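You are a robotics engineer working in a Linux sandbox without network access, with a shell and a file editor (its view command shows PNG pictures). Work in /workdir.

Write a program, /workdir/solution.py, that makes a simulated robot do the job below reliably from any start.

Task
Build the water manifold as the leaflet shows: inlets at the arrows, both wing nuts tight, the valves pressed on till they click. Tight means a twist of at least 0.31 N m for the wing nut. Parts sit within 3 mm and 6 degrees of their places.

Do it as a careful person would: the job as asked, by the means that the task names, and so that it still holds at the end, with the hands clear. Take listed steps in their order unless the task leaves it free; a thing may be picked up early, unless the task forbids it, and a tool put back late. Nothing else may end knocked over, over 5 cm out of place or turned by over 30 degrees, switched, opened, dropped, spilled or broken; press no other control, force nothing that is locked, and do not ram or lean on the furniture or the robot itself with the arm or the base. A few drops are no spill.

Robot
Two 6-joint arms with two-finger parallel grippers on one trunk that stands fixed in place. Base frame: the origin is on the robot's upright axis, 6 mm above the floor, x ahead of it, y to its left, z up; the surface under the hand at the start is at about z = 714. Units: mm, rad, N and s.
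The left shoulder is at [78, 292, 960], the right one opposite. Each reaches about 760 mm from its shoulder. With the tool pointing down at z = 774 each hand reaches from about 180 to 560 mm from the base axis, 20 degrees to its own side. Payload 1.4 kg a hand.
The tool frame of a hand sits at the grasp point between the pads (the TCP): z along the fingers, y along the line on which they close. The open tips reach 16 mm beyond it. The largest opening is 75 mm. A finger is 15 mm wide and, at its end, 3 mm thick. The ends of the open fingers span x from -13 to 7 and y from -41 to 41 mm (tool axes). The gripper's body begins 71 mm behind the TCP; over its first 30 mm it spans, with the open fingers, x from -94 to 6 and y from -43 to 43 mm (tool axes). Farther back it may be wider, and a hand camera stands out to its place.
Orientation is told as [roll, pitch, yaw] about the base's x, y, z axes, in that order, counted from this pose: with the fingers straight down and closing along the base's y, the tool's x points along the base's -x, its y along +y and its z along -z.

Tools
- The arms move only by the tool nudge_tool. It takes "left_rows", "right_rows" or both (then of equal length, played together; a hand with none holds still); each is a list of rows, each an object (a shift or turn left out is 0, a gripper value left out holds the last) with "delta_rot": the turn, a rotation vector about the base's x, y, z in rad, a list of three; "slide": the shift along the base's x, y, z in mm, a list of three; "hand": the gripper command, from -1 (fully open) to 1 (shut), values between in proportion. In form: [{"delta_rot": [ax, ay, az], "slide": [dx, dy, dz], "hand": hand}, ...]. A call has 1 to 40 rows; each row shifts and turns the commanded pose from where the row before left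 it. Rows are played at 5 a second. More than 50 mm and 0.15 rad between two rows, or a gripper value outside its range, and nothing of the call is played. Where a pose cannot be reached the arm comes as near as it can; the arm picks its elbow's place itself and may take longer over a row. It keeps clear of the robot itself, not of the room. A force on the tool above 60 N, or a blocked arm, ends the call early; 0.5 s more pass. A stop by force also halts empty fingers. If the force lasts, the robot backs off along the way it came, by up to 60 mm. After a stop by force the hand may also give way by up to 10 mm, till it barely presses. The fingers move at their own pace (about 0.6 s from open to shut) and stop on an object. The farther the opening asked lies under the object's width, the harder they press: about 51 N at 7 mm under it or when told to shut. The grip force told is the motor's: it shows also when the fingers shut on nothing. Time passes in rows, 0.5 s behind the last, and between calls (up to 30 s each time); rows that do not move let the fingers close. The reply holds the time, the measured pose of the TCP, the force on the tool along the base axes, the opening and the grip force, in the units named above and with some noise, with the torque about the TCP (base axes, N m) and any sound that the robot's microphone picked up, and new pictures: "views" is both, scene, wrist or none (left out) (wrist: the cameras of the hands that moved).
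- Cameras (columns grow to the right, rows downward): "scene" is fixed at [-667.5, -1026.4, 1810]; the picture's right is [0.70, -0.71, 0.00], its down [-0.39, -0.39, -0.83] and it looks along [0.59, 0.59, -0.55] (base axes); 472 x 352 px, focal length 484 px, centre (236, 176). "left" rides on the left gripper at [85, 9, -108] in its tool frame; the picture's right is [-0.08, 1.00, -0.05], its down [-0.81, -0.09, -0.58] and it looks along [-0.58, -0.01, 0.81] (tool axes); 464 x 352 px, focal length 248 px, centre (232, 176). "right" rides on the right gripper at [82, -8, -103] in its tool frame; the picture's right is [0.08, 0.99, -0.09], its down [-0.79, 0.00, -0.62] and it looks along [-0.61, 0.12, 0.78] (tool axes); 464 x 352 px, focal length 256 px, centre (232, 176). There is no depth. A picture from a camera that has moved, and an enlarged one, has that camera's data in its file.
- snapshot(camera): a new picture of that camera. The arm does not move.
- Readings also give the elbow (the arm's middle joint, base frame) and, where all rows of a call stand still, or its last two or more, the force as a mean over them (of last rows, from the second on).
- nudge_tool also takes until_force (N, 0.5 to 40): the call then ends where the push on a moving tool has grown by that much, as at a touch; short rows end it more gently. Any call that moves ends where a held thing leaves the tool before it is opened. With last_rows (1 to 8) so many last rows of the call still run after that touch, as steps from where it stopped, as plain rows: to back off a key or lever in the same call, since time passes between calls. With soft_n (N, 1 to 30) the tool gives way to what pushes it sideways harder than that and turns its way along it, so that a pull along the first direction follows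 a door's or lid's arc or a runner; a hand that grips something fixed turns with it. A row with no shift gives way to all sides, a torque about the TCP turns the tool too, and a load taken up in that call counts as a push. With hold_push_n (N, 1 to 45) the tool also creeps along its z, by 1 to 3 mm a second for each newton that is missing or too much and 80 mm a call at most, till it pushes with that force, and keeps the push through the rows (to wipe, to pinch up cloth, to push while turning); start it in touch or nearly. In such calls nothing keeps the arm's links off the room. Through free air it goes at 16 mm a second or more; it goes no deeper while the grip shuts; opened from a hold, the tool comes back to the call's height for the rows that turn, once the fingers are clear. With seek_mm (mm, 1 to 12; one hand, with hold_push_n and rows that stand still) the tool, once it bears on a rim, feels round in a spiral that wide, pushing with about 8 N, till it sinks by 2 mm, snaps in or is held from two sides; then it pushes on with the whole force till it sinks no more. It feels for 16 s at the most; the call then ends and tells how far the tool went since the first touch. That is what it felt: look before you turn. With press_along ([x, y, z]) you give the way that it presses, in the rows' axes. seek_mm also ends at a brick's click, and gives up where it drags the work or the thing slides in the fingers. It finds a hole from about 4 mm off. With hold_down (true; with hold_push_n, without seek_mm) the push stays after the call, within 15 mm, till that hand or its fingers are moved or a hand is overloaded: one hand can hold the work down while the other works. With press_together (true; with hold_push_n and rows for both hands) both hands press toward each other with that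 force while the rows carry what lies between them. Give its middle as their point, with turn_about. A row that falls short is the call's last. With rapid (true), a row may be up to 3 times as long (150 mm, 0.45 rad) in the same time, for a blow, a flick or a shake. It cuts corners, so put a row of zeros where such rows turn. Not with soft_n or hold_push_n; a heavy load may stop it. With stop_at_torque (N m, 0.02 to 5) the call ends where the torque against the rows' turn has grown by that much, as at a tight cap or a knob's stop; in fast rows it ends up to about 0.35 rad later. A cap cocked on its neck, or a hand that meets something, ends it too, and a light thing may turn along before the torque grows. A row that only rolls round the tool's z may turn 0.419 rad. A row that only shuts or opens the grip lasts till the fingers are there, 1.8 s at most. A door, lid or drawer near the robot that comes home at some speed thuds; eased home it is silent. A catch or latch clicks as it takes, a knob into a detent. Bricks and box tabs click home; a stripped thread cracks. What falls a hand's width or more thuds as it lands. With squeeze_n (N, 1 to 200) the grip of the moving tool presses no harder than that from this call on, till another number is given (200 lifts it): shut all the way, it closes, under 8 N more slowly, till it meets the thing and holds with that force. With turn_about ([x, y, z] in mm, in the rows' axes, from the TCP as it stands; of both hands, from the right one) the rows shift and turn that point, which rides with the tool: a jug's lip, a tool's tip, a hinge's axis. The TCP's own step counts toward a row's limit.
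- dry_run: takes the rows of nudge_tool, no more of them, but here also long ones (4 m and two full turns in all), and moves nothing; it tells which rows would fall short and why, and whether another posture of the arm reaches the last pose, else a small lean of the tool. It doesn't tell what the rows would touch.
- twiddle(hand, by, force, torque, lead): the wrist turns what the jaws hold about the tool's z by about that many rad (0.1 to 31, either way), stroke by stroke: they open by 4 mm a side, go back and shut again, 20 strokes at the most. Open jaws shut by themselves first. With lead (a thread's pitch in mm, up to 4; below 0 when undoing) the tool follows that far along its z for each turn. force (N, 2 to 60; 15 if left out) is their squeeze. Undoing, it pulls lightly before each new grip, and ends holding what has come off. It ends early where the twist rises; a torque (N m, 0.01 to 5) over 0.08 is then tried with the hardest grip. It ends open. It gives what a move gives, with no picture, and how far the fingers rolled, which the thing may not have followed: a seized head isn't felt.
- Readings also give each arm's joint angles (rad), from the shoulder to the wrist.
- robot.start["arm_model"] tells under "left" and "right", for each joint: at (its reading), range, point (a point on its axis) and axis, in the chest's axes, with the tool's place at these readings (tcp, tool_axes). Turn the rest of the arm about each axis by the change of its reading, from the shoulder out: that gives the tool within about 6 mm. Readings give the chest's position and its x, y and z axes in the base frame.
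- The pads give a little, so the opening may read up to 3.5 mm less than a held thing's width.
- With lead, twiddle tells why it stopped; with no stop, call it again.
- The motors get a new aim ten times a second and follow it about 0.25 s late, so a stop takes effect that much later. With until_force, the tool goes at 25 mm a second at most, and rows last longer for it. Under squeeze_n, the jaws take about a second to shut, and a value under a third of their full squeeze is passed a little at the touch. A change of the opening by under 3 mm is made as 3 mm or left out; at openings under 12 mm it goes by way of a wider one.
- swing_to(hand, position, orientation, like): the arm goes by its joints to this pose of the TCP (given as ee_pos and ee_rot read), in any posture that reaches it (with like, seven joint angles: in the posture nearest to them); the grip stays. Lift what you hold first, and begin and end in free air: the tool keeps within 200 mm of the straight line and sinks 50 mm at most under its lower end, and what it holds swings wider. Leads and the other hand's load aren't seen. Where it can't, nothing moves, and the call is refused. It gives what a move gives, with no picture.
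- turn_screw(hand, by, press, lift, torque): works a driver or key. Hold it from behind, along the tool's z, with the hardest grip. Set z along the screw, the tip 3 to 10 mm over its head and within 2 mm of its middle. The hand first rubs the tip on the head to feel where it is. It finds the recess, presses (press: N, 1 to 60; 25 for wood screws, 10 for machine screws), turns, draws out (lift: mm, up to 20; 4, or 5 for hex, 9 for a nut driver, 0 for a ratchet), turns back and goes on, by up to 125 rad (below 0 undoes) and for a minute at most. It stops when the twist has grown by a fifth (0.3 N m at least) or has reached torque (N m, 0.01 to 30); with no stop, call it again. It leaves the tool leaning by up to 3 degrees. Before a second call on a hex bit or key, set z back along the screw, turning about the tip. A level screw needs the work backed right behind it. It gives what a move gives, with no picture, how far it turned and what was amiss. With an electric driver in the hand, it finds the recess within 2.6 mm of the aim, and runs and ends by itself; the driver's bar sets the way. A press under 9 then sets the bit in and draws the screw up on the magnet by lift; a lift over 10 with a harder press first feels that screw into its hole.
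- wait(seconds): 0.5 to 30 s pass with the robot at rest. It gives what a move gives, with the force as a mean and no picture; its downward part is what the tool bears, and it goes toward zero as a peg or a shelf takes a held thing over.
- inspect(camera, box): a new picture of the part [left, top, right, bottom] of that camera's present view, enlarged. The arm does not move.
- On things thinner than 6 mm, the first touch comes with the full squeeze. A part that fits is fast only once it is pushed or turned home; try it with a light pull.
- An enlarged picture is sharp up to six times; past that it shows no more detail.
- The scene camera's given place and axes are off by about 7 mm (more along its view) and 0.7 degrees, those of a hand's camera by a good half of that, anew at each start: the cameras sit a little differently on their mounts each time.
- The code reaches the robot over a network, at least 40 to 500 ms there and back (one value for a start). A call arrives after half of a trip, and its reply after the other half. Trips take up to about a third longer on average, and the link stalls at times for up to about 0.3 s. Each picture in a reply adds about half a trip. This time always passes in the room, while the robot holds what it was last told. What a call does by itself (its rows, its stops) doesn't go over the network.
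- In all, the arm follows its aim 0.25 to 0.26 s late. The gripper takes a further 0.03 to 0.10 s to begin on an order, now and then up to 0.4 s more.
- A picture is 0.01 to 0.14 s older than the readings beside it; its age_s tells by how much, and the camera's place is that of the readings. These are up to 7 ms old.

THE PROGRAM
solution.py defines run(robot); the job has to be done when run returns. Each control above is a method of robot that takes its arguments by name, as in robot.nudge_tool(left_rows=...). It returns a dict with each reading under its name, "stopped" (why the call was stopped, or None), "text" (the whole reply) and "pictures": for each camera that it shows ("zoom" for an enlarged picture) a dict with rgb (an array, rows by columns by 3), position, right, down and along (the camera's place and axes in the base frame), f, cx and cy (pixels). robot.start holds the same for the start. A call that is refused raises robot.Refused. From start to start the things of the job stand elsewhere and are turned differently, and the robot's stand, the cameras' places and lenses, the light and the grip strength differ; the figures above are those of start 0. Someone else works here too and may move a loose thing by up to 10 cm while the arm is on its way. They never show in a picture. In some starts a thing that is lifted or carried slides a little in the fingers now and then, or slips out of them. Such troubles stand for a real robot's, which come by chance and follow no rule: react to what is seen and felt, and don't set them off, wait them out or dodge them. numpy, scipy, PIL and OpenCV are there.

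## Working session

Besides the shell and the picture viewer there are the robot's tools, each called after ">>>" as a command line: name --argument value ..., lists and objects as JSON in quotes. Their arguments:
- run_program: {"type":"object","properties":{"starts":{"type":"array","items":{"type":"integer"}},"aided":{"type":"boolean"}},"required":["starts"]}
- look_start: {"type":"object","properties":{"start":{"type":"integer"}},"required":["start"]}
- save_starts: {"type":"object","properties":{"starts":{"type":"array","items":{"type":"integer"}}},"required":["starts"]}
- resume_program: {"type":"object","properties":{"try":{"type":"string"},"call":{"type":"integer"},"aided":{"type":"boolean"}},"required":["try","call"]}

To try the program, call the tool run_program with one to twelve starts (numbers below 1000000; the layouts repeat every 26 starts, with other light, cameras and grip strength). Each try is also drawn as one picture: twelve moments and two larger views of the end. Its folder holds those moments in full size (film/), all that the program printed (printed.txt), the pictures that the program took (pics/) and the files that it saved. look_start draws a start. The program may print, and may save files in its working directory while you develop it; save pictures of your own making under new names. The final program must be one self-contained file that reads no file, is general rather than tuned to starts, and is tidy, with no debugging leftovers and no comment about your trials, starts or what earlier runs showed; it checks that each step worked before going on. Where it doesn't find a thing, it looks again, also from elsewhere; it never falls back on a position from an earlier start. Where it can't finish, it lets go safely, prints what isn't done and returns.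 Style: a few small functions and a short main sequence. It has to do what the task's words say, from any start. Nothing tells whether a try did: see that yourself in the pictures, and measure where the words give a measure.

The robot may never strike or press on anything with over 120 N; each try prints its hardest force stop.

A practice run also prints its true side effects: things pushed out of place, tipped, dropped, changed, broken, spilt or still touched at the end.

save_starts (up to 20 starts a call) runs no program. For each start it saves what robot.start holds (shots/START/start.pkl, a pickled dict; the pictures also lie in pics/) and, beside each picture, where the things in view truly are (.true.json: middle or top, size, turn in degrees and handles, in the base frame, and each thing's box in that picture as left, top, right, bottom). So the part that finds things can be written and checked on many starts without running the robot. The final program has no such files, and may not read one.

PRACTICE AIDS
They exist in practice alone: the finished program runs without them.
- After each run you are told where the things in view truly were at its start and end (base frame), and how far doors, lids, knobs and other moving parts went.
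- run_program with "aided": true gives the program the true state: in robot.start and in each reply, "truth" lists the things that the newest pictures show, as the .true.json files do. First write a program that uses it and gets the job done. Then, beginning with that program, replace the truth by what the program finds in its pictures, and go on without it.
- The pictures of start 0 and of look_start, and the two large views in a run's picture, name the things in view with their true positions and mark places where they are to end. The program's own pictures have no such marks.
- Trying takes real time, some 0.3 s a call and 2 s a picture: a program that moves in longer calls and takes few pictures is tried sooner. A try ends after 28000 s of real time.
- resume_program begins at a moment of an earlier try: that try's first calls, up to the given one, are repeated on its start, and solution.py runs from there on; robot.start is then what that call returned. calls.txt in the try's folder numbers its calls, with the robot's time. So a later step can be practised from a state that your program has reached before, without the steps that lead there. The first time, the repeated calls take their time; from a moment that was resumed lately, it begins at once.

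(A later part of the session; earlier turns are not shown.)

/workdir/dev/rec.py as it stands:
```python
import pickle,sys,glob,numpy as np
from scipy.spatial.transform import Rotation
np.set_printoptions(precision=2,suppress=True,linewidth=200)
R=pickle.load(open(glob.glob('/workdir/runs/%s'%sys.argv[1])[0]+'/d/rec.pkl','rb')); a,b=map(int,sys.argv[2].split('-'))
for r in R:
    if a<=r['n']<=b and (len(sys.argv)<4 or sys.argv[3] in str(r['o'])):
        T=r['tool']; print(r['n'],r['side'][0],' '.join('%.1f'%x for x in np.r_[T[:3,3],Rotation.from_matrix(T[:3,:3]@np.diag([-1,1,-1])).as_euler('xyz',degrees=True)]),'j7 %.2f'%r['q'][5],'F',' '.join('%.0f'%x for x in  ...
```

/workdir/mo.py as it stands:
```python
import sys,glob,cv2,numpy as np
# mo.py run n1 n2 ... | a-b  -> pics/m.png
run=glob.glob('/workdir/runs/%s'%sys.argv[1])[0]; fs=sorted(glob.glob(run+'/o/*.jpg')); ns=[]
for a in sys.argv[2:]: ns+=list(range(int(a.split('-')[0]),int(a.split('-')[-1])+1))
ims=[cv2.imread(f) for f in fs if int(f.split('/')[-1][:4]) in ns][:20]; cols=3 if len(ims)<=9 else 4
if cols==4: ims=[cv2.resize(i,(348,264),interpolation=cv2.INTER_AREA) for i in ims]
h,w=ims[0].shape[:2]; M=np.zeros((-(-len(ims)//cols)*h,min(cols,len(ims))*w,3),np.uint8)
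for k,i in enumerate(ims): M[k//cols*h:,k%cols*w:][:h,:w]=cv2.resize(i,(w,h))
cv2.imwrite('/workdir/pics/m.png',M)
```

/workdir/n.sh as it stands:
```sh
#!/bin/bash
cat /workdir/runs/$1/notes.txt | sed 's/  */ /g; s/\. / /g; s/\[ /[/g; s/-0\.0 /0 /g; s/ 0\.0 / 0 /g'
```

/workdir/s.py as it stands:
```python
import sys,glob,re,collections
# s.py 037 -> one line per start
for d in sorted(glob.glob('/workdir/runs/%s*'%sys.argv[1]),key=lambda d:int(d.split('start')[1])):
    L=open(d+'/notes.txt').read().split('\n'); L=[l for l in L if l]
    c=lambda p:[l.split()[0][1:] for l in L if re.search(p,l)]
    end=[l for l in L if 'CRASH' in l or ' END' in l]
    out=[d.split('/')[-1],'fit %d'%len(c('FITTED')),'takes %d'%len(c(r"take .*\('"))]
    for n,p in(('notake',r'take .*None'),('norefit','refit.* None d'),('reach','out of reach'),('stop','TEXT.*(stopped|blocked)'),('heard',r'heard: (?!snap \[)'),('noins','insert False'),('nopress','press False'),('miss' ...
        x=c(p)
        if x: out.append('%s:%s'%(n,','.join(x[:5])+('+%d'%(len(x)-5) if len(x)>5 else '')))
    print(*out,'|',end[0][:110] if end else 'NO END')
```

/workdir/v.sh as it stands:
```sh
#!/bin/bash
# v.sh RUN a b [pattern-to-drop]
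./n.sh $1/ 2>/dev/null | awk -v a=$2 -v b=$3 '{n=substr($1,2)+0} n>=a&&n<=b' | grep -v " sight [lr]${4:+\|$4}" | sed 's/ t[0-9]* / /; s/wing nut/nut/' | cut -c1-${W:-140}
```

>>> run_program --starts '[13,14,15,16,17,18,19,20,21,22,23,24]'

```text
start 13: the program ran to its end; ended at 2566 s after 1336 calls; force stops 0; side effects: none; picture: runs/039_start13/film.png
truly, at the start (base frame, mm): red manifold bar middle [392.0, 212.0, 755.0], turned -177.0 degrees; blue manifold bar middle [416.0, -197.0, 755.0], turned -177.0 degrees; clamp strap middle [425.0, 282.0, 745.0], turned 95.0 degrees; clamp strap middle [442.0, -250.0, 743.0], turned 110.0 degrees; wing nut middle [315.0, 387.0, 724.0], turned 155.0 degrees; wing nut middle [315.0, -261.0, 739.0], turned -150.0 degrees; red valve middle [438.0, 420.0, 727.0], turned -180.0 degrees; red valve middle [522.0, 379.0, 731.0], turned 46.0 degrees; blue valve middle [458.0, -297.0, 759.0], turned -81.0 degrees; blue valve middle [561.0, -300.0, 738.0], turned 38.0 degrees; work light middle [170.0, -679.0, 885.0], turned -41.0 degrees; manifold backboard middle [404.0, 8.0, 766.0], turned -87.0 degrees; manifold job board middle [404.0, 8.0, 729.0], turned -87.0 degrees
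truly, at the end (base frame, mm): red manifold bar middle [446.0, 18.0, 778.0], turned -87.0 degrees; blue manifold bar middle [362.0, 15.0, 778.0], turned -87.0 degrees; clamp strap middle [398.0, 103.0, 785.0], turned 93.0 degrees; clamp strap middle [410.0, -86.0, 785.0], turned 93.0 degrees; wing nut middle [399.0, 103.0, 800.0], turned -145.0 degrees; wing nut middle [410.0, -86.0, 800.0], turned -165.0 degrees; red valve middle [444.0, -35.0, 816.0], turned -86.0 degrees; red valve middle [439.0, 55.0, 816.0], turned -87.0 degrees; blue valve middle [360.0, -39.0, 816.0], turned -86.0 degrees; blue valve middle [355.0, 51.0, 816.0], turned -86.0 degrees; work light middle [170.0, -679.0, 885.0], turned -41.0 degrees

start 14: the program ran to its end; ended at 2696 s after 1226 calls; force stops 1, the hardest at 64 N; side effects: none; picture: runs/039_start14/film.png
truly, at the start (base frame, mm): red manifold bar middle [399.0, -241.0, 750.0], turned 176.0 degrees; blue manifold bar middle [426.0, 169.0, 750.0], turned 176.0 degrees; clamp strap middle [480.0, 235.0, 740.0], turned 88.0 degrees; clamp strap middle [434.0, -322.0, 736.0], turned 95.0 degrees; wing nut middle [347.0, 345.0, 719.0], turned -164.0 degrees; wing nut middle [307.0, -299.0, 734.0], turned 43.0 degrees; red valve middle [445.0, 338.0, 726.0], turned 68.0 degrees; red valve middle [556.0, 303.0, 738.0], turned -39.0 degrees; blue valve middle [412.0, -381.0, 754.0], turned -88.0 degrees; blue valve middle [496.0, -347.0, 739.0], turned 62.0 degrees; manifold backboard middle [413.0, -36.0, 762.0], turned -94.0 degrees; manifold job board middle [413.0, -36.0, 724.0], turned -94.0 degrees; manifold leaflet middle [674.0, -105.0, 844.0], turned -93.0 degrees
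truly, at the end (base frame, mm): red manifold bar middle [455.0, -29.0, 773.0], turned -94.0 degrees; blue manifold bar middle [372.0, -23.0, 773.0], turned -94.0 degrees; clamp strap middle [420.0, 60.0, 780.0], turned 86.0 degrees; clamp strap middle [408.0, -130.0, 780.0], turned 86.0 degrees; wing nut middle [419.0, 60.0, 795.0], turned -81.0 degrees; wing nut middle [407.0, -130.0, 795.0], turned 38.0 degrees; red valve middle [447.0, -82.0, 811.0], turned -94.0 degrees; red valve middle [453.0, 8.0, 811.0], turned -96.0 degrees; blue valve middle [363.0, -76.0, 811.0], turned -93.0 degrees; blue valve middle [370.0, 14.0, 811.0], turned -94.0 degrees

start 15: the program ran to its end; ended at 1112 s after 508 calls; force stops 0; side effects: mf red is still touched; picture: runs/039_start15/film.png
truly, at the start (base frame, mm): red manifold bar middle [483.0, 174.0, 758.0], turned -178.0 degrees; blue manifold bar middle [498.0, -236.0, 758.0], turned -178.0 degrees; clamp strap middle [524.0, 257.0, 744.0], turned 85.0 degrees; clamp strap middle [549.0, -304.0, 747.0], turned 89.0 degrees; wing nut middle [474.0, 344.0, 727.0], turned -7.0 degrees; wing nut middle [414.0, -331.0, 742.0], turned -161.0 degrees; red valve middle [537.0, 356.0, 730.0], turned -134.0 degrees; red valve middle [625.0, 354.0, 729.0], turned -101.0 degrees; blue valve middle [533.0, -352.0, 761.0], turned -88.0 degrees; blue valve middle [612.0, -375.0, 747.0], turned -145.0 degrees; work light middle [243.0, -712.0, 888.0], turned -42.0 degrees
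truly, at the end (base frame, mm): red manifold bar middle [444.0, -35.0, 813.0], turned -88.0 degrees; blue manifold bar middle [498.0, -237.0, 758.0], turned -178.0 degrees; clamp strap middle [522.0, 257.0, 744.0], turned 85.0 degrees; clamp strap middle [548.0, -304.0, 747.0], turned 89.0 degrees; wing nut middle [474.0, 344.0, 727.0], turned -7.0 degrees; wing nut middle [413.0, -331.0, 742.0], turned -161.0 degrees; red valve middle [535.0, 356.0, 729.0], turned -135.0 degrees; red valve middle [625.0, 354.0, 729.0], turned -101.0 degrees; blue valve middle [532.0, -352.0, 761.0], turned -88.0 degrees; blue valve middle [612.0, -377.0, 746.0], turned -143.0 degrees; manifold backboard middle [489.0, -31.0, 769.0], turned -88.0 degrees; manifold job board middle [490.0, -32.0, 732.0], turned -88.0 degrees; manifold leaflet middle [762.0, -53.0, 852.0], turned -87.0 degrees

start 16: the program ran to its end; ended at 1916 s after 944 calls; force stops 0; side effects: none; picture: runs/039_start16/film.png
truly, at the start (base frame, mm): red manifold bar middle [458.0, 232.0, 754.0], turned 175.0 degrees; blue manifold bar middle [420.0, -176.0, 754.0], turned 175.0 degrees; clamp strap middle [514.0, 274.0, 744.0], turned 93.0 degrees; clamp strap middle [460.0, -237.0, 744.0], turned 85.0 degrees; wing nut middle [350.0, 330.0, 738.0], turned 141.0 degrees; wing nut middle [311.0, -253.0, 738.0], turned 53.0 degrees; red valve middle [479.0, 368.0, 741.0], turned 116.0 degrees; red valve middle [554.0, 353.0, 742.0], turned -41.0 degrees; blue valve middle [410.0, -274.0, 741.0], turned 32.0 degrees; blue valve middle [487.0, -290.0, 758.0], turned -105.0 degrees; manifold backboard middle [439.0, 28.0, 765.0], turned -95.0 degrees; manifold job board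 middle [439.0, 28.0, 728.0], turned -95.0 degrees; work light middle [105.0, -615.0, 884.0], turned -49.0 degrees
truly, at the end (base frame, mm): red manifold bar middle [482.0, 33.0, 777.0], turned -96.0 degrees; blue manifold bar middle [399.0, 40.0, 777.0], turned -95.0 degrees; clamp strap middle [449.0, 123.0, 784.0], turned 84.0 degrees; clamp strap middle [430.0, -66.0, 784.0], turned 84.0 degrees; wing nut middle [449.0, 123.0, 799.0], turned 28.0 degrees; wing nut middle [430.0, -66.0, 799.0], turned 87.0 degrees; red valve middle [472.0, -19.0, 815.0], turned -95.0 degrees; red valve middle [480.0, 70.0, 815.0], turned -96.0 degrees; blue valve middle [397.0, 78.0, 815.0], turned -97.0 degrees; blue valve middle [389.0, -12.0, 815.0], turned -95.0 degrees; work light middle [105.0, -615.0, 884.0], turned -49.0 degrees

start 17: the program ran to its end; ended at 2297 s after 1123 calls; force stops 0; side effects: none; picture: runs/039_start17/film.png
truly, at the start (base frame, mm): red manifold bar middle [525.0, -258.0, 761.0], turned 175.0 degrees; blue manifold bar middle [545.0, 151.0, 761.0], turned 173.0 degrees; clamp strap middle [606.0, 198.0, 751.0], turned 80.0 degrees; clamp strap middle [568.0, -311.0, 751.0], turned -98.0 degrees; wing nut middle [468.0, -324.0, 745.0], turned -80.0 degrees; red valve middle [538.0, 261.0, 750.0], turned -150.0 degrees; red valve middle [654.0, 237.0, 748.0], turned 10.0 degrees; blue valve middle [515.0, -381.0, 765.0], turned -111.0 degrees; blue valve middle [614.0, -384.0, 765.0], turned -95.0 degrees; work light middle [210.0, -697.0, 891.0], turned -49.0 degrees
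truly, at the end (base frame, mm): red manifold bar middle [588.0, -50.0, 784.0], turned -95.0 degrees; blue manifold bar middle [504.0, -42.0, 784.0], turned -95.0 degrees; clamp strap middle [554.0, 39.0, 792.0], turned 85.0 degrees; clamp strap middle [536.0, -150.0, 791.0], turned -96.0 degrees; wing nut middle [440.0, 366.0, 732.0], turned -30.0 degrees; wing nut middle [536.0, -149.0, 806.0], turned 169.0 degrees; red valve middle [538.0, 261.0, 750.0], turned -147.0 degrees; red valve middle [654.0, 237.0, 748.0], turned 8.0 degrees; blue valve middle [515.0, -381.0, 765.0], turned -111.0 degrees; blue valve middle [614.0, -384.0, 765.0], turned -95.0 degrees; work light battery middle [106.0, -789.0, 1038.0], turned -49.0 degrees; work light middle [210.0, -697.0, 891.0], turned -49.0 degrees

start 18: the program ran to its end; ended at 1371 s after 653 calls; force stops 0; side effects: none; picture: runs/039_start18/film.png
truly, at the start (base frame, mm): red manifold bar middle [457.0, -234.0, 760.0], turned -180.0 degrees; blue manifold bar middle [455.0, 176.0, 760.0], turned -180.0 degrees; clamp strap middle [499.0, 233.0, 749.0], turned -90.0 degrees; clamp strap middle [499.0, -312.0, 746.0], turned -73.0 degrees; wing nut middle [374.0, 339.0, 732.0], turned -43.0 degrees; wing nut middle [397.0, -304.0, 744.0], turned -46.0 degrees; red valve middle [481.0, 356.0, 737.0], turned 15.0 degrees; red valve middle [558.0, 361.0, 731.0], turned 75.0 degrees; blue valve middle [463.0, -362.0, 763.0], turned -74.0 degrees; blue valve middle [575.0, -395.0, 743.0], turned -60.0 degrees; manifold backboard middle [456.0, -29.0, 771.0], turned -90.0 degrees; manifold job board middle [456.0, -29.0, 734.0], turned -90.0 degrees
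truly, at the end (base frame, mm): red manifold bar middle [498.0, -21.0, 783.0], turned -90.0 degrees; blue manifold bar middle [414.0, -21.0, 783.0], turned -90.0 degrees; clamp strap middle [456.0, 65.0, 790.0], turned -90.0 degrees; clamp strap middle [456.0, -125.0, 790.0], turned -90.0 degrees; wing nut middle [367.0, 345.0, 730.0], turned -48.0 degrees; wing nut middle [456.0, -125.0, 804.0], turned -26.0 degrees; red valve middle [480.0, 363.0, 731.0], turned -6.0 degrees; red valve middle [558.0, 361.0, 731.0], turned 75.0 degrees; blue valve middle [463.0, -362.0, 763.0], turned -74.0 degrees; blue valve middle [575.0, -398.0, 742.0], turned -57.0 degrees; manifold backboard middle [456.0, -30.0, 771.0], turned -90.0 degrees; manifold job board middle [456.0, -29.0, 734.0], turned -90.0 degrees

start 19: the program ran to its end; ended at 2076 s after 1008 calls; force stops 0; side effects: none; picture: runs/039_start19/film.png
truly, at the start (base frame, mm): red manifold bar middle [454.0, 276.0, 768.0], turned -178.0 degrees; blue manifold bar middle [467.0, -133.0, 768.0], turned -178.0 degrees; clamp strap middle [500.0, 349.0, 758.0], turned 100.0 degrees; clamp strap middle [514.0, -189.0, 758.0], turned -88.0 degrees; wing nut middle [382.0, 461.0, 737.0], turned -119.0 degrees; wing nut middle [360.0, -199.0, 752.0], turned 145.0 degrees; red valve middle [402.0, 372.0, 755.0], turned -135.0 degrees; red valve middle [467.0, 495.0, 740.0], turned 29.0 degrees; blue valve middle [472.0, -245.0, 772.0], turned -97.0 degrees; blue valve middle [589.0, -301.0, 748.0], turned -49.0 degrees; work light middle [209.0, -608.0, 898.0], turned -42.0 degrees
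truly, at the end (base frame, mm): red manifold bar middle [502.0, 80.0, 791.0], turned -88.0 degrees; blue manifold bar middle [418.0, 77.0, 791.0], turned -88.0 degrees; clamp strap middle [457.0, 166.0, 798.0], turned 92.0 degrees; clamp strap middle [463.0, -24.0, 798.0], turned -89.0 degrees; wing nut middle [458.0, 166.0, 813.0], turned 72.0 degrees; wing nut middle [464.0, -24.0, 813.0], turned 177.0 degrees; red valve middle [496.0, 117.0, 829.0], turned -89.0 degrees; red valve middle [467.0, 495.0, 740.0], turned 29.0 degrees; blue valve middle [472.0, -245.0, 772.0], turned -97.0 degrees; blue valve middle [589.0, -304.0, 747.0], turned -50.0 degrees; work light middle [209.0, -608.0, 898.0], turned -42.0 degrees; manifold backboard middle [461.0, 71.0, 779.0], turned -88.0 degrees; manifold job board middle [460.0, 71.0, 742.0], turned -88.0 degrees; manifold leaflet middle [713.0, 117.0, 862.0], turned -87.0 degrees

start 20: the program ran to its end; ended at 2088 s after 972 calls; force stops 0; side effects: none; picture: runs/039_start20/film.png
truly, at the start (base frame, mm): red manifold bar middle [405.0, 96.0, 755.0], turned 177.0 degrees; blue manifold bar middle [386.0, -313.0, 755.0], turned 177.0 degrees; clamp strap middle [454.0, 141.0, 744.0], turned -86.0 degrees; clamp strap middle [425.0, -396.0, 741.0], turned -80.0 degrees; wing nut middle [304.0, 214.0, 738.0], turned -32.0 degrees; wing nut middle [277.0, -345.0, 738.0], turned 178.0 degrees; red valve middle [435.0, 234.0, 741.0], turned -91.0 degrees; red valve middle [496.0, 223.0, 742.0], turned 3.0 degrees; blue valve middle [389.0, -448.0, 758.0], turned -90.0 degrees; blue valve middle [544.0, -452.0, 726.0], turned -30.0 degrees; manifold backboard middle [395.0, -108.0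, 766.0], turned -93.0 degrees; manifold job board middle [395.0, -108.0, 729.0], turned -93.0 degrees; manifold leaflet middle [653.0, -119.0, 849.0], turned -91.0 degrees
truly, at the end (base frame, mm): red manifold bar middle [439.0, -101.0, 778.0], turned -93.0 degrees; blue manifold bar middle [354.0, -97.0, 778.0], turned -93.0 degrees; clamp strap middle [401.0, -13.0, 785.0], turned -93.0 degrees; clamp strap middle [391.0, -203.0, 785.0], turned -93.0 degrees; wing nut middle [401.0, -13.0, 799.0], turned 129.0 degrees; wing nut middle [391.0, -203.0, 799.0], turned -174.0 degrees; red valve middle [435.0, -64.0, 815.0], turned -92.0 degrees; red valve middle [431.0, -154.0, 815.0], turned -93.0 degrees; blue valve middle [346.0, -150.0, 815.0], turned -94.0 degrees; blue valve middle [351.0, -60.0, 815.0], turned -92.0 degrees; manifold backboard middle [396.0, -108.0, 766.0], turned -93.0 degrees

start 21: the program ran to its end; ended at 1973 s after 1021 calls; force stops 0; side effects: none; picture: runs/039_start21/film.png
truly, at the start (base frame, mm): red manifold bar middle [469.0, -320.0, 756.0], turned 1.0 degrees; blue manifold bar middle [460.0, 90.0, 756.0], turned 1.0 degrees; clamp strap middle [509.0, 140.0, 746.0], turned -97.0 degrees; clamp strap middle [515.0, -376.0, 746.0], turned -89.0 degrees; wing nut middle [383.0, 276.0, 725.0], turned 180.0 degrees; wing nut middle [398.0, -411.0, 740.0], turned -151.0 degrees; red valve middle [487.0, 275.0, 728.0], turned 88.0 degrees; red valve middle [561.0, 271.0, 730.0], turned 118.0 degrees; blue valve middle [496.0, -407.0, 760.0], turned -100.0 degrees; blue valve middle [587.0, -477.0, 741.0], turned -62.0 degrees; manifold backboard middle [464.0, -115.0, 768.0], turned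 -89.0 degrees; manifold job board middle [464.0, -115.0, 730.0], turned -89.0 degrees
truly, at the end (base frame, mm): red manifold bar middle [506.0, -107.0, 779.0], turned -89.0 degrees; blue manifold bar middle [423.0, -108.0, 779.0], turned -89.0 degrees; clamp strap middle [462.0, -20.0, 787.0], turned -89.0 degrees; clamp strap middle [466.0, -210.0, 787.0], turned -89.0 degrees; wing nut middle [463.0, -20.0, 801.0], turned -92.0 degrees; wing nut middle [467.0, -210.0, 801.0], turned -104.0 degrees; red valve middle [501.0, -70.0, 817.0], turned -86.0 degrees; red valve middle [502.0, -160.0, 817.0], turned -89.0 degrees; blue valve middle [419.0, -161.0, 817.0], turned -89.0 degrees; blue valve middle [417.0, -71.0, 817.0], turned -89.0 degrees
truly, parts that move: work light switch turns from -25 (shut) to 25 (open) degrees: 25 at the start, 25 to 25 on the way, 25 at the end

start 22: the program ran to its end; ended at 2038 s after 1070 calls; force stops 0; side effects: none; picture: runs/039_start22/film.png
truly, at the start (base frame, mm): red manifold bar middle [414.0, -195.0, 766.0], turned 4.0 degrees; blue manifold bar middle [387.0, 214.0, 766.0], turned -176.0 degrees; clamp strap middle [406.0, 266.0, 753.0], turned 90.0 degrees; clamp strap middle [441.0, -265.0, 753.0], turned 85.0 degrees; wing nut middle [281.0, 315.0, 749.0], turned 84.0 degrees; wing nut middle [327.0, -261.0, 749.0], turned 48.0 degrees; red valve middle [448.0, 369.0, 752.0], turned 33.0 degrees; red valve middle [490.0, 430.0, 737.0], turned 118.0 degrees; blue valve middle [452.0, -310.0, 769.0], turned -86.0 degrees; blue valve middle [536.0, -356.0, 741.0], turned -76.0 degrees; manifold backboard middle [401.0, 9.0, 777.0], turned -86.0 degrees; manifold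 job board middle [401.0, 9.0, 740.0], turned -86.0 degrees; work light middle [172.0, -679.0, 896.0], turned -40.0 degrees; manifold leaflet middle [652.0, 26.0, 860.0], turned -86.0 degrees
truly, at the end (base frame, mm): red manifold bar middle [442.0, 21.0, 788.0], turned -86.0 degrees; blue manifold bar middle [358.0, 16.0, 788.0], turned -86.0 degrees; clamp strap middle [395.0, 105.0, 796.0], turned 93.0 degrees; clamp strap middle [407.0, -85.0, 796.0], turned 93.0 degrees; wing nut middle [395.0, 104.0, 810.0], turned -43.0 degrees; wing nut middle [407.0, -85.0, 810.0], turned 159.0 degrees; red valve middle [435.0, 57.0, 826.0], turned -87.0 degrees; red valve middle [440.0, -32.0, 826.0], turned -86.0 degrees; blue valve middle [356.0, -37.0, 826.0], turned -86.0 degrees; blue valve middle [352.0, 56.0, 826.0], turned -124.0 degrees; work light middle [172.0, -679.0, 896.0], turned -40.0 degrees

start 23: the program ran to its end; ended at 1917 s after 981 calls; force stops 0; side effects: none; picture: runs/039_start23/film.png
truly, at the start (base frame, mm): red manifold bar middle [417.0, 100.0, 768.0], turned 177.0 degrees; blue manifold bar middle [442.0, -311.0, 768.0], turned 179.0 degrees; clamp strap middle [497.0, 155.0, 758.0], turned -91.0 degrees; clamp strap middle [481.0, -360.0, 758.0], turned 87.0 degrees; wing nut middle [434.0, 276.0, 737.0], turned -61.0 degrees; wing nut middle [378.0, -365.0, 752.0], turned 77.0 degrees; red valve middle [481.0, 240.0, 772.0], turned -87.0 degrees; red valve middle [513.0, 289.0, 740.0], turned -5.0 degrees; blue valve middle [473.0, -412.0, 772.0], turned -74.0 degrees; blue valve middle [539.0, -431.0, 772.0], turned -78.0 degrees; manifold backboard middle [446.0, -106.0, 780.0], turned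 -91.0 degrees; manifold job board middle [446.0, -106.0, 742.0], turned -91.0 degrees; manifold leaflet middle [723.0, -119.0, 863.0], turned -90.0 degrees
truly, at the end (base frame, mm): red manifold bar middle [489.0, -100.0, 791.0], turned -91.0 degrees; blue manifold bar middle [405.0, -97.0, 791.0], turned -92.0 degrees; clamp strap middle [450.0, -12.0, 799.0], turned -92.0 degrees; clamp strap middle [446.0, -202.0, 799.0], turned 88.0 degrees; wing nut middle [449.0, -12.0, 813.0], turned 99.0 degrees; wing nut middle [445.0, -201.0, 813.0], turned -121.0 degrees; red valve middle [485.0, -62.0, 829.0], turned -91.0 degrees; red valve middle [483.0, -152.0, 829.0], turned -93.0 degrees; blue valve middle [399.0, -150.0, 829.0], turned -91.0 degrees; blue valve middle [401.0, -60.0, 829.0], turned -92.0 degrees

start 24: the program ran to its end; ended at 2675 s after 1067 calls; force stops 0; side effects: none; picture: runs/039_start24/film.png
truly, at the start (base frame, mm): red manifold bar middle [449.0, 260.0, 758.0], turned 179.0 degrees; blue manifold bar middle [441.0, -150.0, 758.0], turned 179.0 degrees; clamp strap middle [495.0, 316.0, 747.0], turned -91.0 degrees; clamp strap middle [485.0, -208.0, 747.0], turned 100.0 degrees; wing nut middle [366.0, 385.0, 742.0], turned -122.0 degrees; wing nut middle [387.0, -240.0, 742.0], turned 21.0 degrees; red valve middle [465.0, 428.0, 733.0], turned 88.0 degrees; red valve middle [579.0, 459.0, 729.0], turned 166.0 degrees; blue valve middle [489.0, -252.0, 744.0], turned -172.0 degrees; blue valve middle [535.0, -289.0, 746.0], turned 95.0 degrees; manifold backboard middle [445.0, 55.0, 769.0], turned -91.0 degrees; manifold job board middle [445.0, 55.0, 732.0], turned -91.0 degrees; work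 light middle [158.0, -611.0, 888.0], turned -45.0 degrees
truly, at the end (base frame, mm): red manifold bar middle [488.0, 62.0, 781.0], turned -91.0 degrees; blue manifold bar middle [403.0, 65.0, 781.0], turned -91.0 degrees; clamp strap middle [447.0, 150.0, 788.0], turned -92.0 degrees; clamp strap middle [443.0, -40.0, 788.0], turned 88.0 degrees; wing nut middle [447.0, 150.0, 802.0], turned -27.0 degrees; wing nut middle [443.0, -40.0, 802.0], turned 1.0 degrees; red valve middle [481.0, 10.0, 818.0], turned -92.0 degrees; red valve middle [483.0, 100.0, 818.0], turned -91.0 degrees; blue valve middle [397.0, 12.0, 818.0], turned -91.0 degrees; blue valve middle [399.0, 102.0, 818.0], turned -92.0 degrees; work light middle [158.0, -611.0, 888.0], turned -45.0 degrees
truly, parts that move: work light switch turns from -25 (shut) to 25 (open) degrees: 25 at the start, 25 to 25 on the way, 25 at the end
```

```bash
cd /workdir && python3 s.py 039; grep -c DISLODGE runs/039*/notes.txt | tr '\n' ' '
```

```text
039_start13 fit 10 takes 18 notake:63 norefit:829 noins:179,285,395 | #1336 t2566 END
039_start14 fit 10 takes 18 notake:579,1115,1162 norefit:112,128,143,158,173+3 reach:1178 stop:329 heard:1008,1069,1096,1218 noins:200 | #1226 t2695 END
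039_start15 fit 0 takes 1 notake:73,83 norefit:97,133,149,165,181+22 noins:194,303,404,507 | #508 t1112 CRASH Trouble('no place for the red bar could be reached') 
039_start16 fit 10 takes 16 stop:190,426,440 slip:190,426,440 | #944 t1916 END
039_start17 fit 5 takes 7 notake:178 reach:17,68,70,169,171+18 miss:444,488,594 | #1123 t2297 CRASH Trouble('a wing nut could not be fitted') 
039_start18 fit 5 takes 6 norefit:114,117 | #653 t1370 CRASH Trouble('a wing nut could not be fitted') 
039_start19 fit 7 takes 11 notake:857,867,877,887,897+11 norefit:216,281,282,282 miss:635 | #1008 t2076 CRASH Trouble('a red valve could not be fitted') 
039_start20 fit 10 takes 17 notake:789 reach:212 stop:455 slip:455 | #972 t2088 END
039_start21 fit 10 takes 18 norefit:507 stop:209,497 miss:265,277 slip:209,497 | #1021 t1973 END
039_start22 fit 10 takes 21 notake:566 norefit:218,598,1044 stop:293 slip:293 | #1070 t2038 END
039_start23 fit 10 takes 14 notake:530,850 norefit:225,236 miss:709 | #981 t1917 END
039_start24 fit 10 takes 19 norefit:175,186 stop:494,521 slip:494,521 | #1067 t2675 END
runs/039_start13/notes.txt:0 runs/039_start14/notes.txt:10 runs/039_start15/notes.txt:0 runs/039_start16/notes.txt:0 runs/039_start17/notes.txt:18 runs/039_start18/notes.txt:16 runs/039_start19/notes.txt:0 runs/039_start20/notes.txt:0 runs/039_start21/notes.txt:0 runs/039_start22/notes.txt:1 runs/039_start23/notes.txt:0 runs/039_start24/notes.txt:0 
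```

```bash
cd /workdir && ./v.sh 039_start15 55 200 | head -50; python3 mo.py 039_start15 60-135
```

```text
#55 search strap [42.3 289.1 8.0 6.7 -3.3 -7.2] 0.93 vis 1.00
#56 search nut [0.4 387.5 -9.6 93.6 -2.7 -9.2] 0.69 vis 1.00
#57 search nut [91.6 396.9 -13.0 120.9 0.5 -91.3] 0.17 vis 0.50
#58 search nut [-95.7 124.8 19.1 123.0 -1.7 97.8] 0.27 vis 0.85
#59 search nut [-129.7 234.0 -12.2 95.5 -0.1 -89.5] 0.72 vis 0.29
#62 search red valve [175.9 376.9 -2.3 88.2 22.8 -110.1] 0.88 vis 1.00
#63 search nut [0.9 387.9 -10.5 92.5 -19.2 -13.4] 0.88 vis 0.82
#63 found [('red bar', '[-8.2 204.9 0.5 -1.8 0.1 0.0]'), ('blue bar', '[-9.1 -205.9 0.8 0.2 0.5 -0.0]'), ('strap', '[46.7 -275.3 9.3 1.2 0.2
#63 plan red bar [-8.2 204.9 0.5 -1.8 0.1 0.0] 4.79
#67 refit red bar [-8.6 204.2 -0.6 -0.8 -0.2 0.2] d [-0.3 -0.8 -1.2 1.0 -0.3 0.1] 0.71
#69 refit red bar [-6.0 204.0 0 -1.2 -0.3 0.0] d [2.6 -0.2 -0.4 -0.4 -0.1 -0.2] 0.77
#71 refit red bar [-7.8 203.8 -1.6 -1.1 -0.1 0.1] d [-1.8 -0.2 -2.3 0.1 0.2 0.1] 0.70
#73 refit red bar [-4.7 204.7 -0.1 -0.6 -0.3 -0.3] d [3.1 0.8 -0.5 0.5 -0.1 -0.4] 0.75
#73 take red bar None
#74 plan red bar [-4.7 204.7 0.5 -0.6 -0.3 -0.3] 4.82
#77 refit red bar [-5.8 204.8 -0.8 -0.3 -0.4 -0.2] d [-1.2 0.2 -1.3 0.3 -0.1 0.1] 0.72
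#79 refit red bar [-3.7 204.5 -0.1 -0.8 -0.5 -0.0] d [2.1 -0.4 -0.7 -0.5 -0.1 0.2] 0.76
#81 refit red bar [-6.0 204.5 -1.0 -0.6 -0.3 0.2] d [-2.2 0 -1.9 0.2 0.1 0.2] 0.67
#83 refit red bar [-3.7 204.2 -0.5 -0.6 -0.5 0.1] d [2.2 -0.2 -1.1 0 -0.1 -0.1] 0.74
#83 take red bar None
#84 plan red bar [-3.7 204.2 0.8 -0.6 -0.5 0.1] 4.05
#87 refit red bar [-4.3 203.0 0.5 -0.9 -0.3 -0.2] d [-0.6 -1.3 -0.3 -0.3 0.1 -0.2] 0.73
#95 take red bar ('right', '[-8.4 0 21.7 -179.9 45.2 -179.9]', 30.0, 29.8, '[-20.8 201.6 38.4 -178.5 42.8 -178.6]')
#97 refit red bar None d None 0.44
#97 dest [42.0 0 22.8 0 0.0 90.0] -1 0.0
#100 refit red bar [39.3 -8.6 56.6 1.9 2.5 89.9] d [-0.6 0.8 -1.6 0.3 1.2 0.6] 0.71
#100 dest [42.0 0 22.8 0 0.0 90.0] -1 0.0
#103 refit red bar [39.2 -8.5 45.5 1.5 2.2 89.4] d [-0.3 -0.4 0.1 0 0.3 0.1] 0.67
#110 descend failed [-3.0 -5.5 -5.5 -1.8 1.1 -0.5]
#112 wiggle [37.9 -6.2 42.3 0.9 2.0 89.4]
#114 wiggle [38.1 -4.2 41.7 0.8 1.4 89.7]
#115 lower [-2.9 -3.4 19.4 -1.1 0.7 -0.2] [-1.3 -0.2 -0.1]
#118 refit red bar [38.3 -5.2 48.4 -0.5 3.1 89.2] d [0.8 -0.3 -0.3 -1.6 -2.0 -0.3] 0.68
#125 descend failed [-3.3 -4.6 -6.5 -1.7 1.0 -0.5]
#127 wiggle [41.1 -2.8 42.6 0.2 1.2 90.0]
#129 wiggle [41.1 -4.9 41.5 0 1.8 90.1]
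#130 lower [0.1 -5.1 18.6 -1.3 0 -0.1] [0.2 -1 0.9]
#133 refit red bar None d None 0.48
#140 descend failed [-2.1 -4.1 -4.6 -1.4 0.8 -0.4]
#143 wiggle [40.4 -3.7 42.1 0.7 1.3 89.7]
#145 wiggle [40.4 -3.8 40.9 0.7 1.2 89.6]
#146 lower [-2.2 -3.2 18.5 -1.0 0.6 -0.4] [0.8 -2.7 4.1]
#149 refit red bar None d None 0.42
#156 descend failed [-2.4 -2.2 -1.9 -0.6 0.7 -0.1]
#159 wiggle [38.4 2.0 35.8 0.6 0.6 89.3]
#161 wiggle [38.8 2.0 34.5 0.4 0.9 89.1]
#162 lower [-1.6 0.9 11.0 -0.9 0.4 -1.0] [-6.4 -0.4 -0.9]
#165 refit red bar None d None 0.44
#172 descend failed [-2.2 -3.2 -2.7 -1.1 0.6 -0.2]
#175 wiggle [38.6 1.7 34.3 1.3 1.2 89.2]
```

View /workdir/pics/m.png

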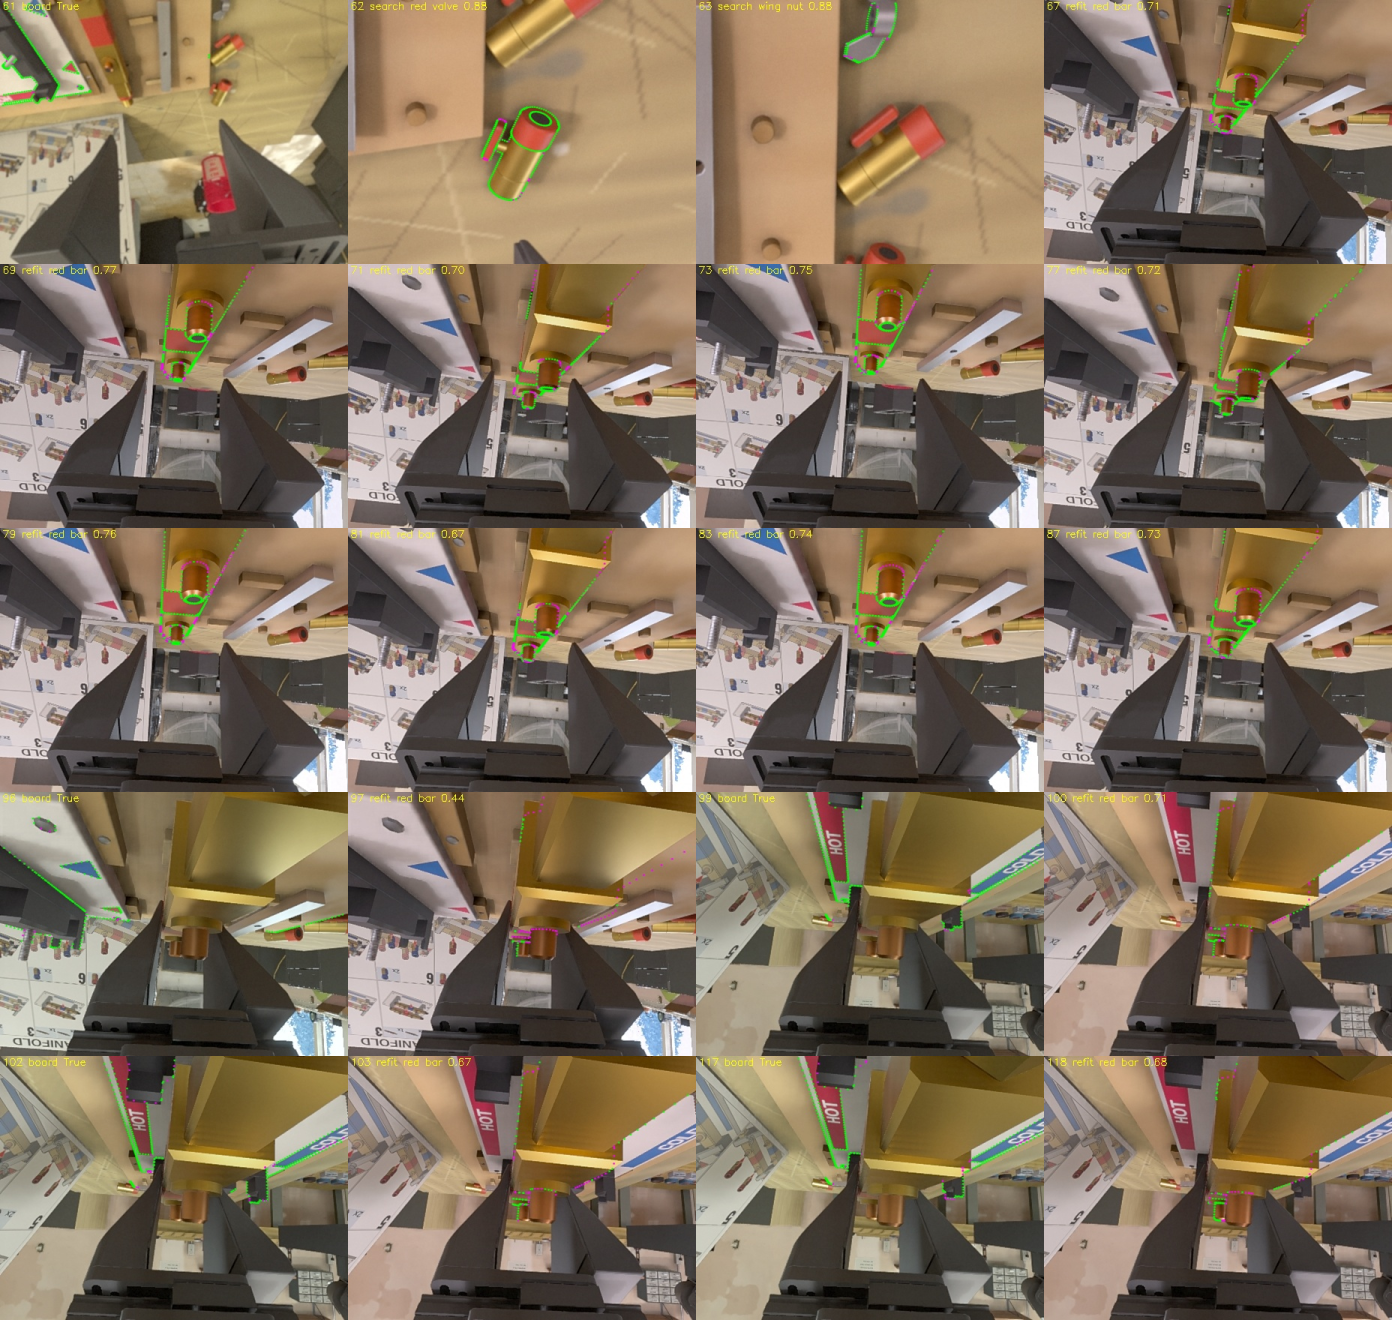

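```bash
cd /workdir && ./v.sh 039_start19 846 868; echo; ./v.sh 039_start18 440 520 "stroke\|search.* 0\.[0-5]. vis" | head -40
```

```text
#847 refit red valve [42.3 44.6 60.4 0.3 -0.5 179.3] d [-0.2 0.8 2.8 0 0.6 -0.7] 0.92
#847 FITTED red valve
#847 plan red valve [6.4 466.8 -4.3 88.3 18.4 19.8] 5.91
#851 refit red valve [10.6 454.1 0.4 89.1 17.2 20.2] d [4.2 -12.7 4.7 1.1 -0.8 0.2] 0.91
#853 refit red valve [5.8 455.1 -1.7 89.0 18.3 20.3] d [-4.7 0.9 -2.2 -0.4 1.0 0.1] 0.95
#855 refit red valve [10.1 454.2 0.9 89.4 17.7 20.4] d [4.3 -0.9 4.7 0.5 -0.4 -0.0] 0.90
#857 refit red valve [7.1 453.4 -1.7 89.0 18.3 20.0] d [-3.0 -0.8 -2.6 -0.5 0.4 -0.3] 0.95
#857 take red valve None
#858 plan red valve [7.1 453.4 -3.8 89.0 18.3 20.0] 5.94
#861 refit red valve [11.1 453.4 0.8 89.3 17.5 20.4] d [4.0 0 4.6 0.5 -0.6 0.3] 0.90
#863 refit red valve [7.4 453.4 -1.8 89.0 18.2 19.9] d [-3.7 0.1 -2.6 -0.5 0.5 -0.3] 0.91
#865 refit red valve [10.4 453.4 0.8 89.3 17.7 20.3] d [3.0 0 4.6 0.5 -0.3 0.3] 0.91
#867 refit red valve [7.7 453.2 -1.2 88.9 18.2 19.9] d [-2.7 -0.2 -2.0 -0.5 0.4 -0.3] 0.94
#867 take red valve None
#868 plan red valve [7.7 453.2 -3.9 88.9 18.2 19.9] 5.92

#440 refit nut [-72.3 376.9 -7.7 72.1 -21.4 -44.5] d [-0.5 -0.2 -1.0 -0.8 -0.2 -0.1] 0.66
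#448 DISLODGE nut
#451 search nut [-73.2 376.1 -8.6 73.7 -23.0 -45.9] 0.62 vis 0.99
#454 sight failed
#456 search nut [94.2 382.2 -10.4 -7.1 -4.5 -160.6] 0.66 vis 0.33
#459 sight failed
#462 search nut [-73.9 377.4 -7.7 79.4 -16.3 -48.5] 0.77 vis 0.98
#462 plan nut [-73.9 377.4 -3.8 79.4 -16.3 -48.5] inf
#464 refit nut [-73.4 377.9 -4.9 74.7 -16.9 -47.1] d [0.5 0.4 -1.0 -3.5 2.9 0.0] 0.67
#470 DISLODGE nut
#473 search nut [-73.2 376.6 -9.7 75.6 -23.5 -46.9] 0.69 vis 1.00
#476 sight failed
#478 search nut [-73.7 378.8 -8.4 81.9 -18.2 -49.0] 0.62 vis 0.98
#480 sight failed
#482 search nut [-74.4 377.9 -10.1 77.0 -7.7 -49.3] 0.71 vis 0.94
#482 plan nut [-74.4 377.9 -10.1 77.0 -7.7 -49.3] inf
#484 refit nut [-73.8 377.8 -7.1 74.9 -15.6 -47.9] d [0.7 -0.2 3.0 -7.3 -3.7 1.0] 0.68
#484 DISLODGE nut
#484 plan nut [-73.8 377.8 -5.0 74.9 -15.6 -47.9] inf
#486 refit nut [-74.2 378.1 -5.9 74.7 -17.9 -47.8] d [-0.5 0.3 -0.9 -1.8 -1.4 0.1] 0.63
#492 DISLODGE nut
#496 search nut [-74.6 377.1 -9.6 84.0 -14.6 -49.3] 0.64 vis 0.94
#498 sight failed
#502 sight failed
#505 search nut [-75.5 377.3 -10.0 74.1 -5.8 -50.5] 0.68 vis 0.95
#514 search nut [115.9 -405.2 -13.9 92.0 -9.0 150.6] 0.65 vis 0.39
#518 search nut [-76.5 377.3 -9.4 71.4 -25.4 -46.5] 0.70 vis 1.00
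#518 plan nut [-76.5 377.3 -8.0 71.4 -25.4 -46.5] inf
#520 refit nut [-74.6 377.2 -7.2 71.6 -26.4 -46.9] d [1.9 -0.2 0.9 -0.7 -0.8 -0.4] 0.76
```

```bash
cd /workdir && grep "DISLODGE\|plan wing" runs/039_start18/notes.txt | head -5; cat mp.py | head -30; python3 mp.py 039_start18:436-465; python3 dev/rec.py 039_start18 438-448
```

```text
#197 t402 plan wing nut [-53.6 -268.4 7.4 90.6 -7.5 -46.7] 5.94
#197 t402 plan wing nut [-71.9 375.6 -9.5 76.6 -16.9 -45.3] inf
#219 t447 plan wing nut [-151.5 -451.1 -14.9 -0.5 1.0 -166.1] 0.16
#219 t447 plan wing nut [-71.9 375.6 -9.5 76.6 -16.9 -45.3] inf
#435 t920 plan wing nut [-71.9 375.6 -9.5 76.6 -16.9 -45.3] inf
import sys,glob,cv2,numpy as np,re
# mp.py run:n,n run:a-b ... -> raw pictures of those calls
ims=[]
for a in sys.argv[1:]:
    run,ns=a.split(':'); want=[k for x in ns.split(',') for k in range(int(x.split('-')[0]),int(x.split('-')[-1])+1)]
    d='/workdir/runs/'+run; calls=[int(m) for m in re.findall(r'^#(\d+) (?:snapshot|inspect)',open(d+'/calls.log').read(),re.M)]
    fs=sorted(glob.glob(d+'/pics/*.png'),key=lambda f:int(f.split('/')[-1].split('_')[0]))[-len(calls):]
    for n,f in zip(calls,fs):
        if n in want: im=cv2.imread(f); im=((im/255.)**.75*255).astype(np.uint8); cv2.putText(im,'%s %d'%(run[4:],n),(3,12),0,0.45,(0,255,255),1); ims.append(im)
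cols=3 if len(ims)<=6 else 4
if cols==4: ims=[cv2.resize(i,(348,264),interpolation=cv2.INTER_AREA) for i in ims]
h,w=ims[0].shape[:2]; M=np.zeros((-(-len(ims)//cols)*h,min(cols,len(ims))*w,3),np.uint8)
for k,i in enumerate(ims): M[k//cols*h:,k%cols*w:][:h,:w]=cv2.resize(i,(w,h))
cv2.imwrite('/workdir/pics/m.png',M)
439 l -74.7 373.9 62.8 -0.2 -0.2 -30.2 j7 0.54 F -1 -0 -1 Mz 0.06 
441 l -74.6 375.1 63.3 0.2 -0.1 -30.2 j7 0.54 F 1 0 -2 Mz 0.04  200
442 l -77.4 374.0 20.6 -0.3 0.4 -30.0 j7 0.53 F 0 0 1 Mz -0.04 
443 l -75.8 374.0 32.2 -0.1 0.1 -30.0 j7 0.54 F -2 0 -2 Mz 0.02 
444 l -76.6 374.0 20.8 -0.2 0.2 -30.0 j7 0.53 F -0 0 1 Mz -0.02 
445 l -76.3 374.0 18.0 -0.1 0.1 -30.0 j7 0.53 F -0 -1 5 Mz -0.01 
446 l -101.6 387.9 10.2 -0.1 0.2 -29.9 j7 0.58 F 4 -1 -1 Mz 0.05 
447 l -101.1 387.8 53.3 -0.2 0.3 -29.9 j7 0.58 F 0 0 -2 Mz -0.03 
448 l -101.1 387.8 54.5 -0.2 0.4 -29.9 j7 0.58 F -1 -1 -2 Mz -0.02 
```

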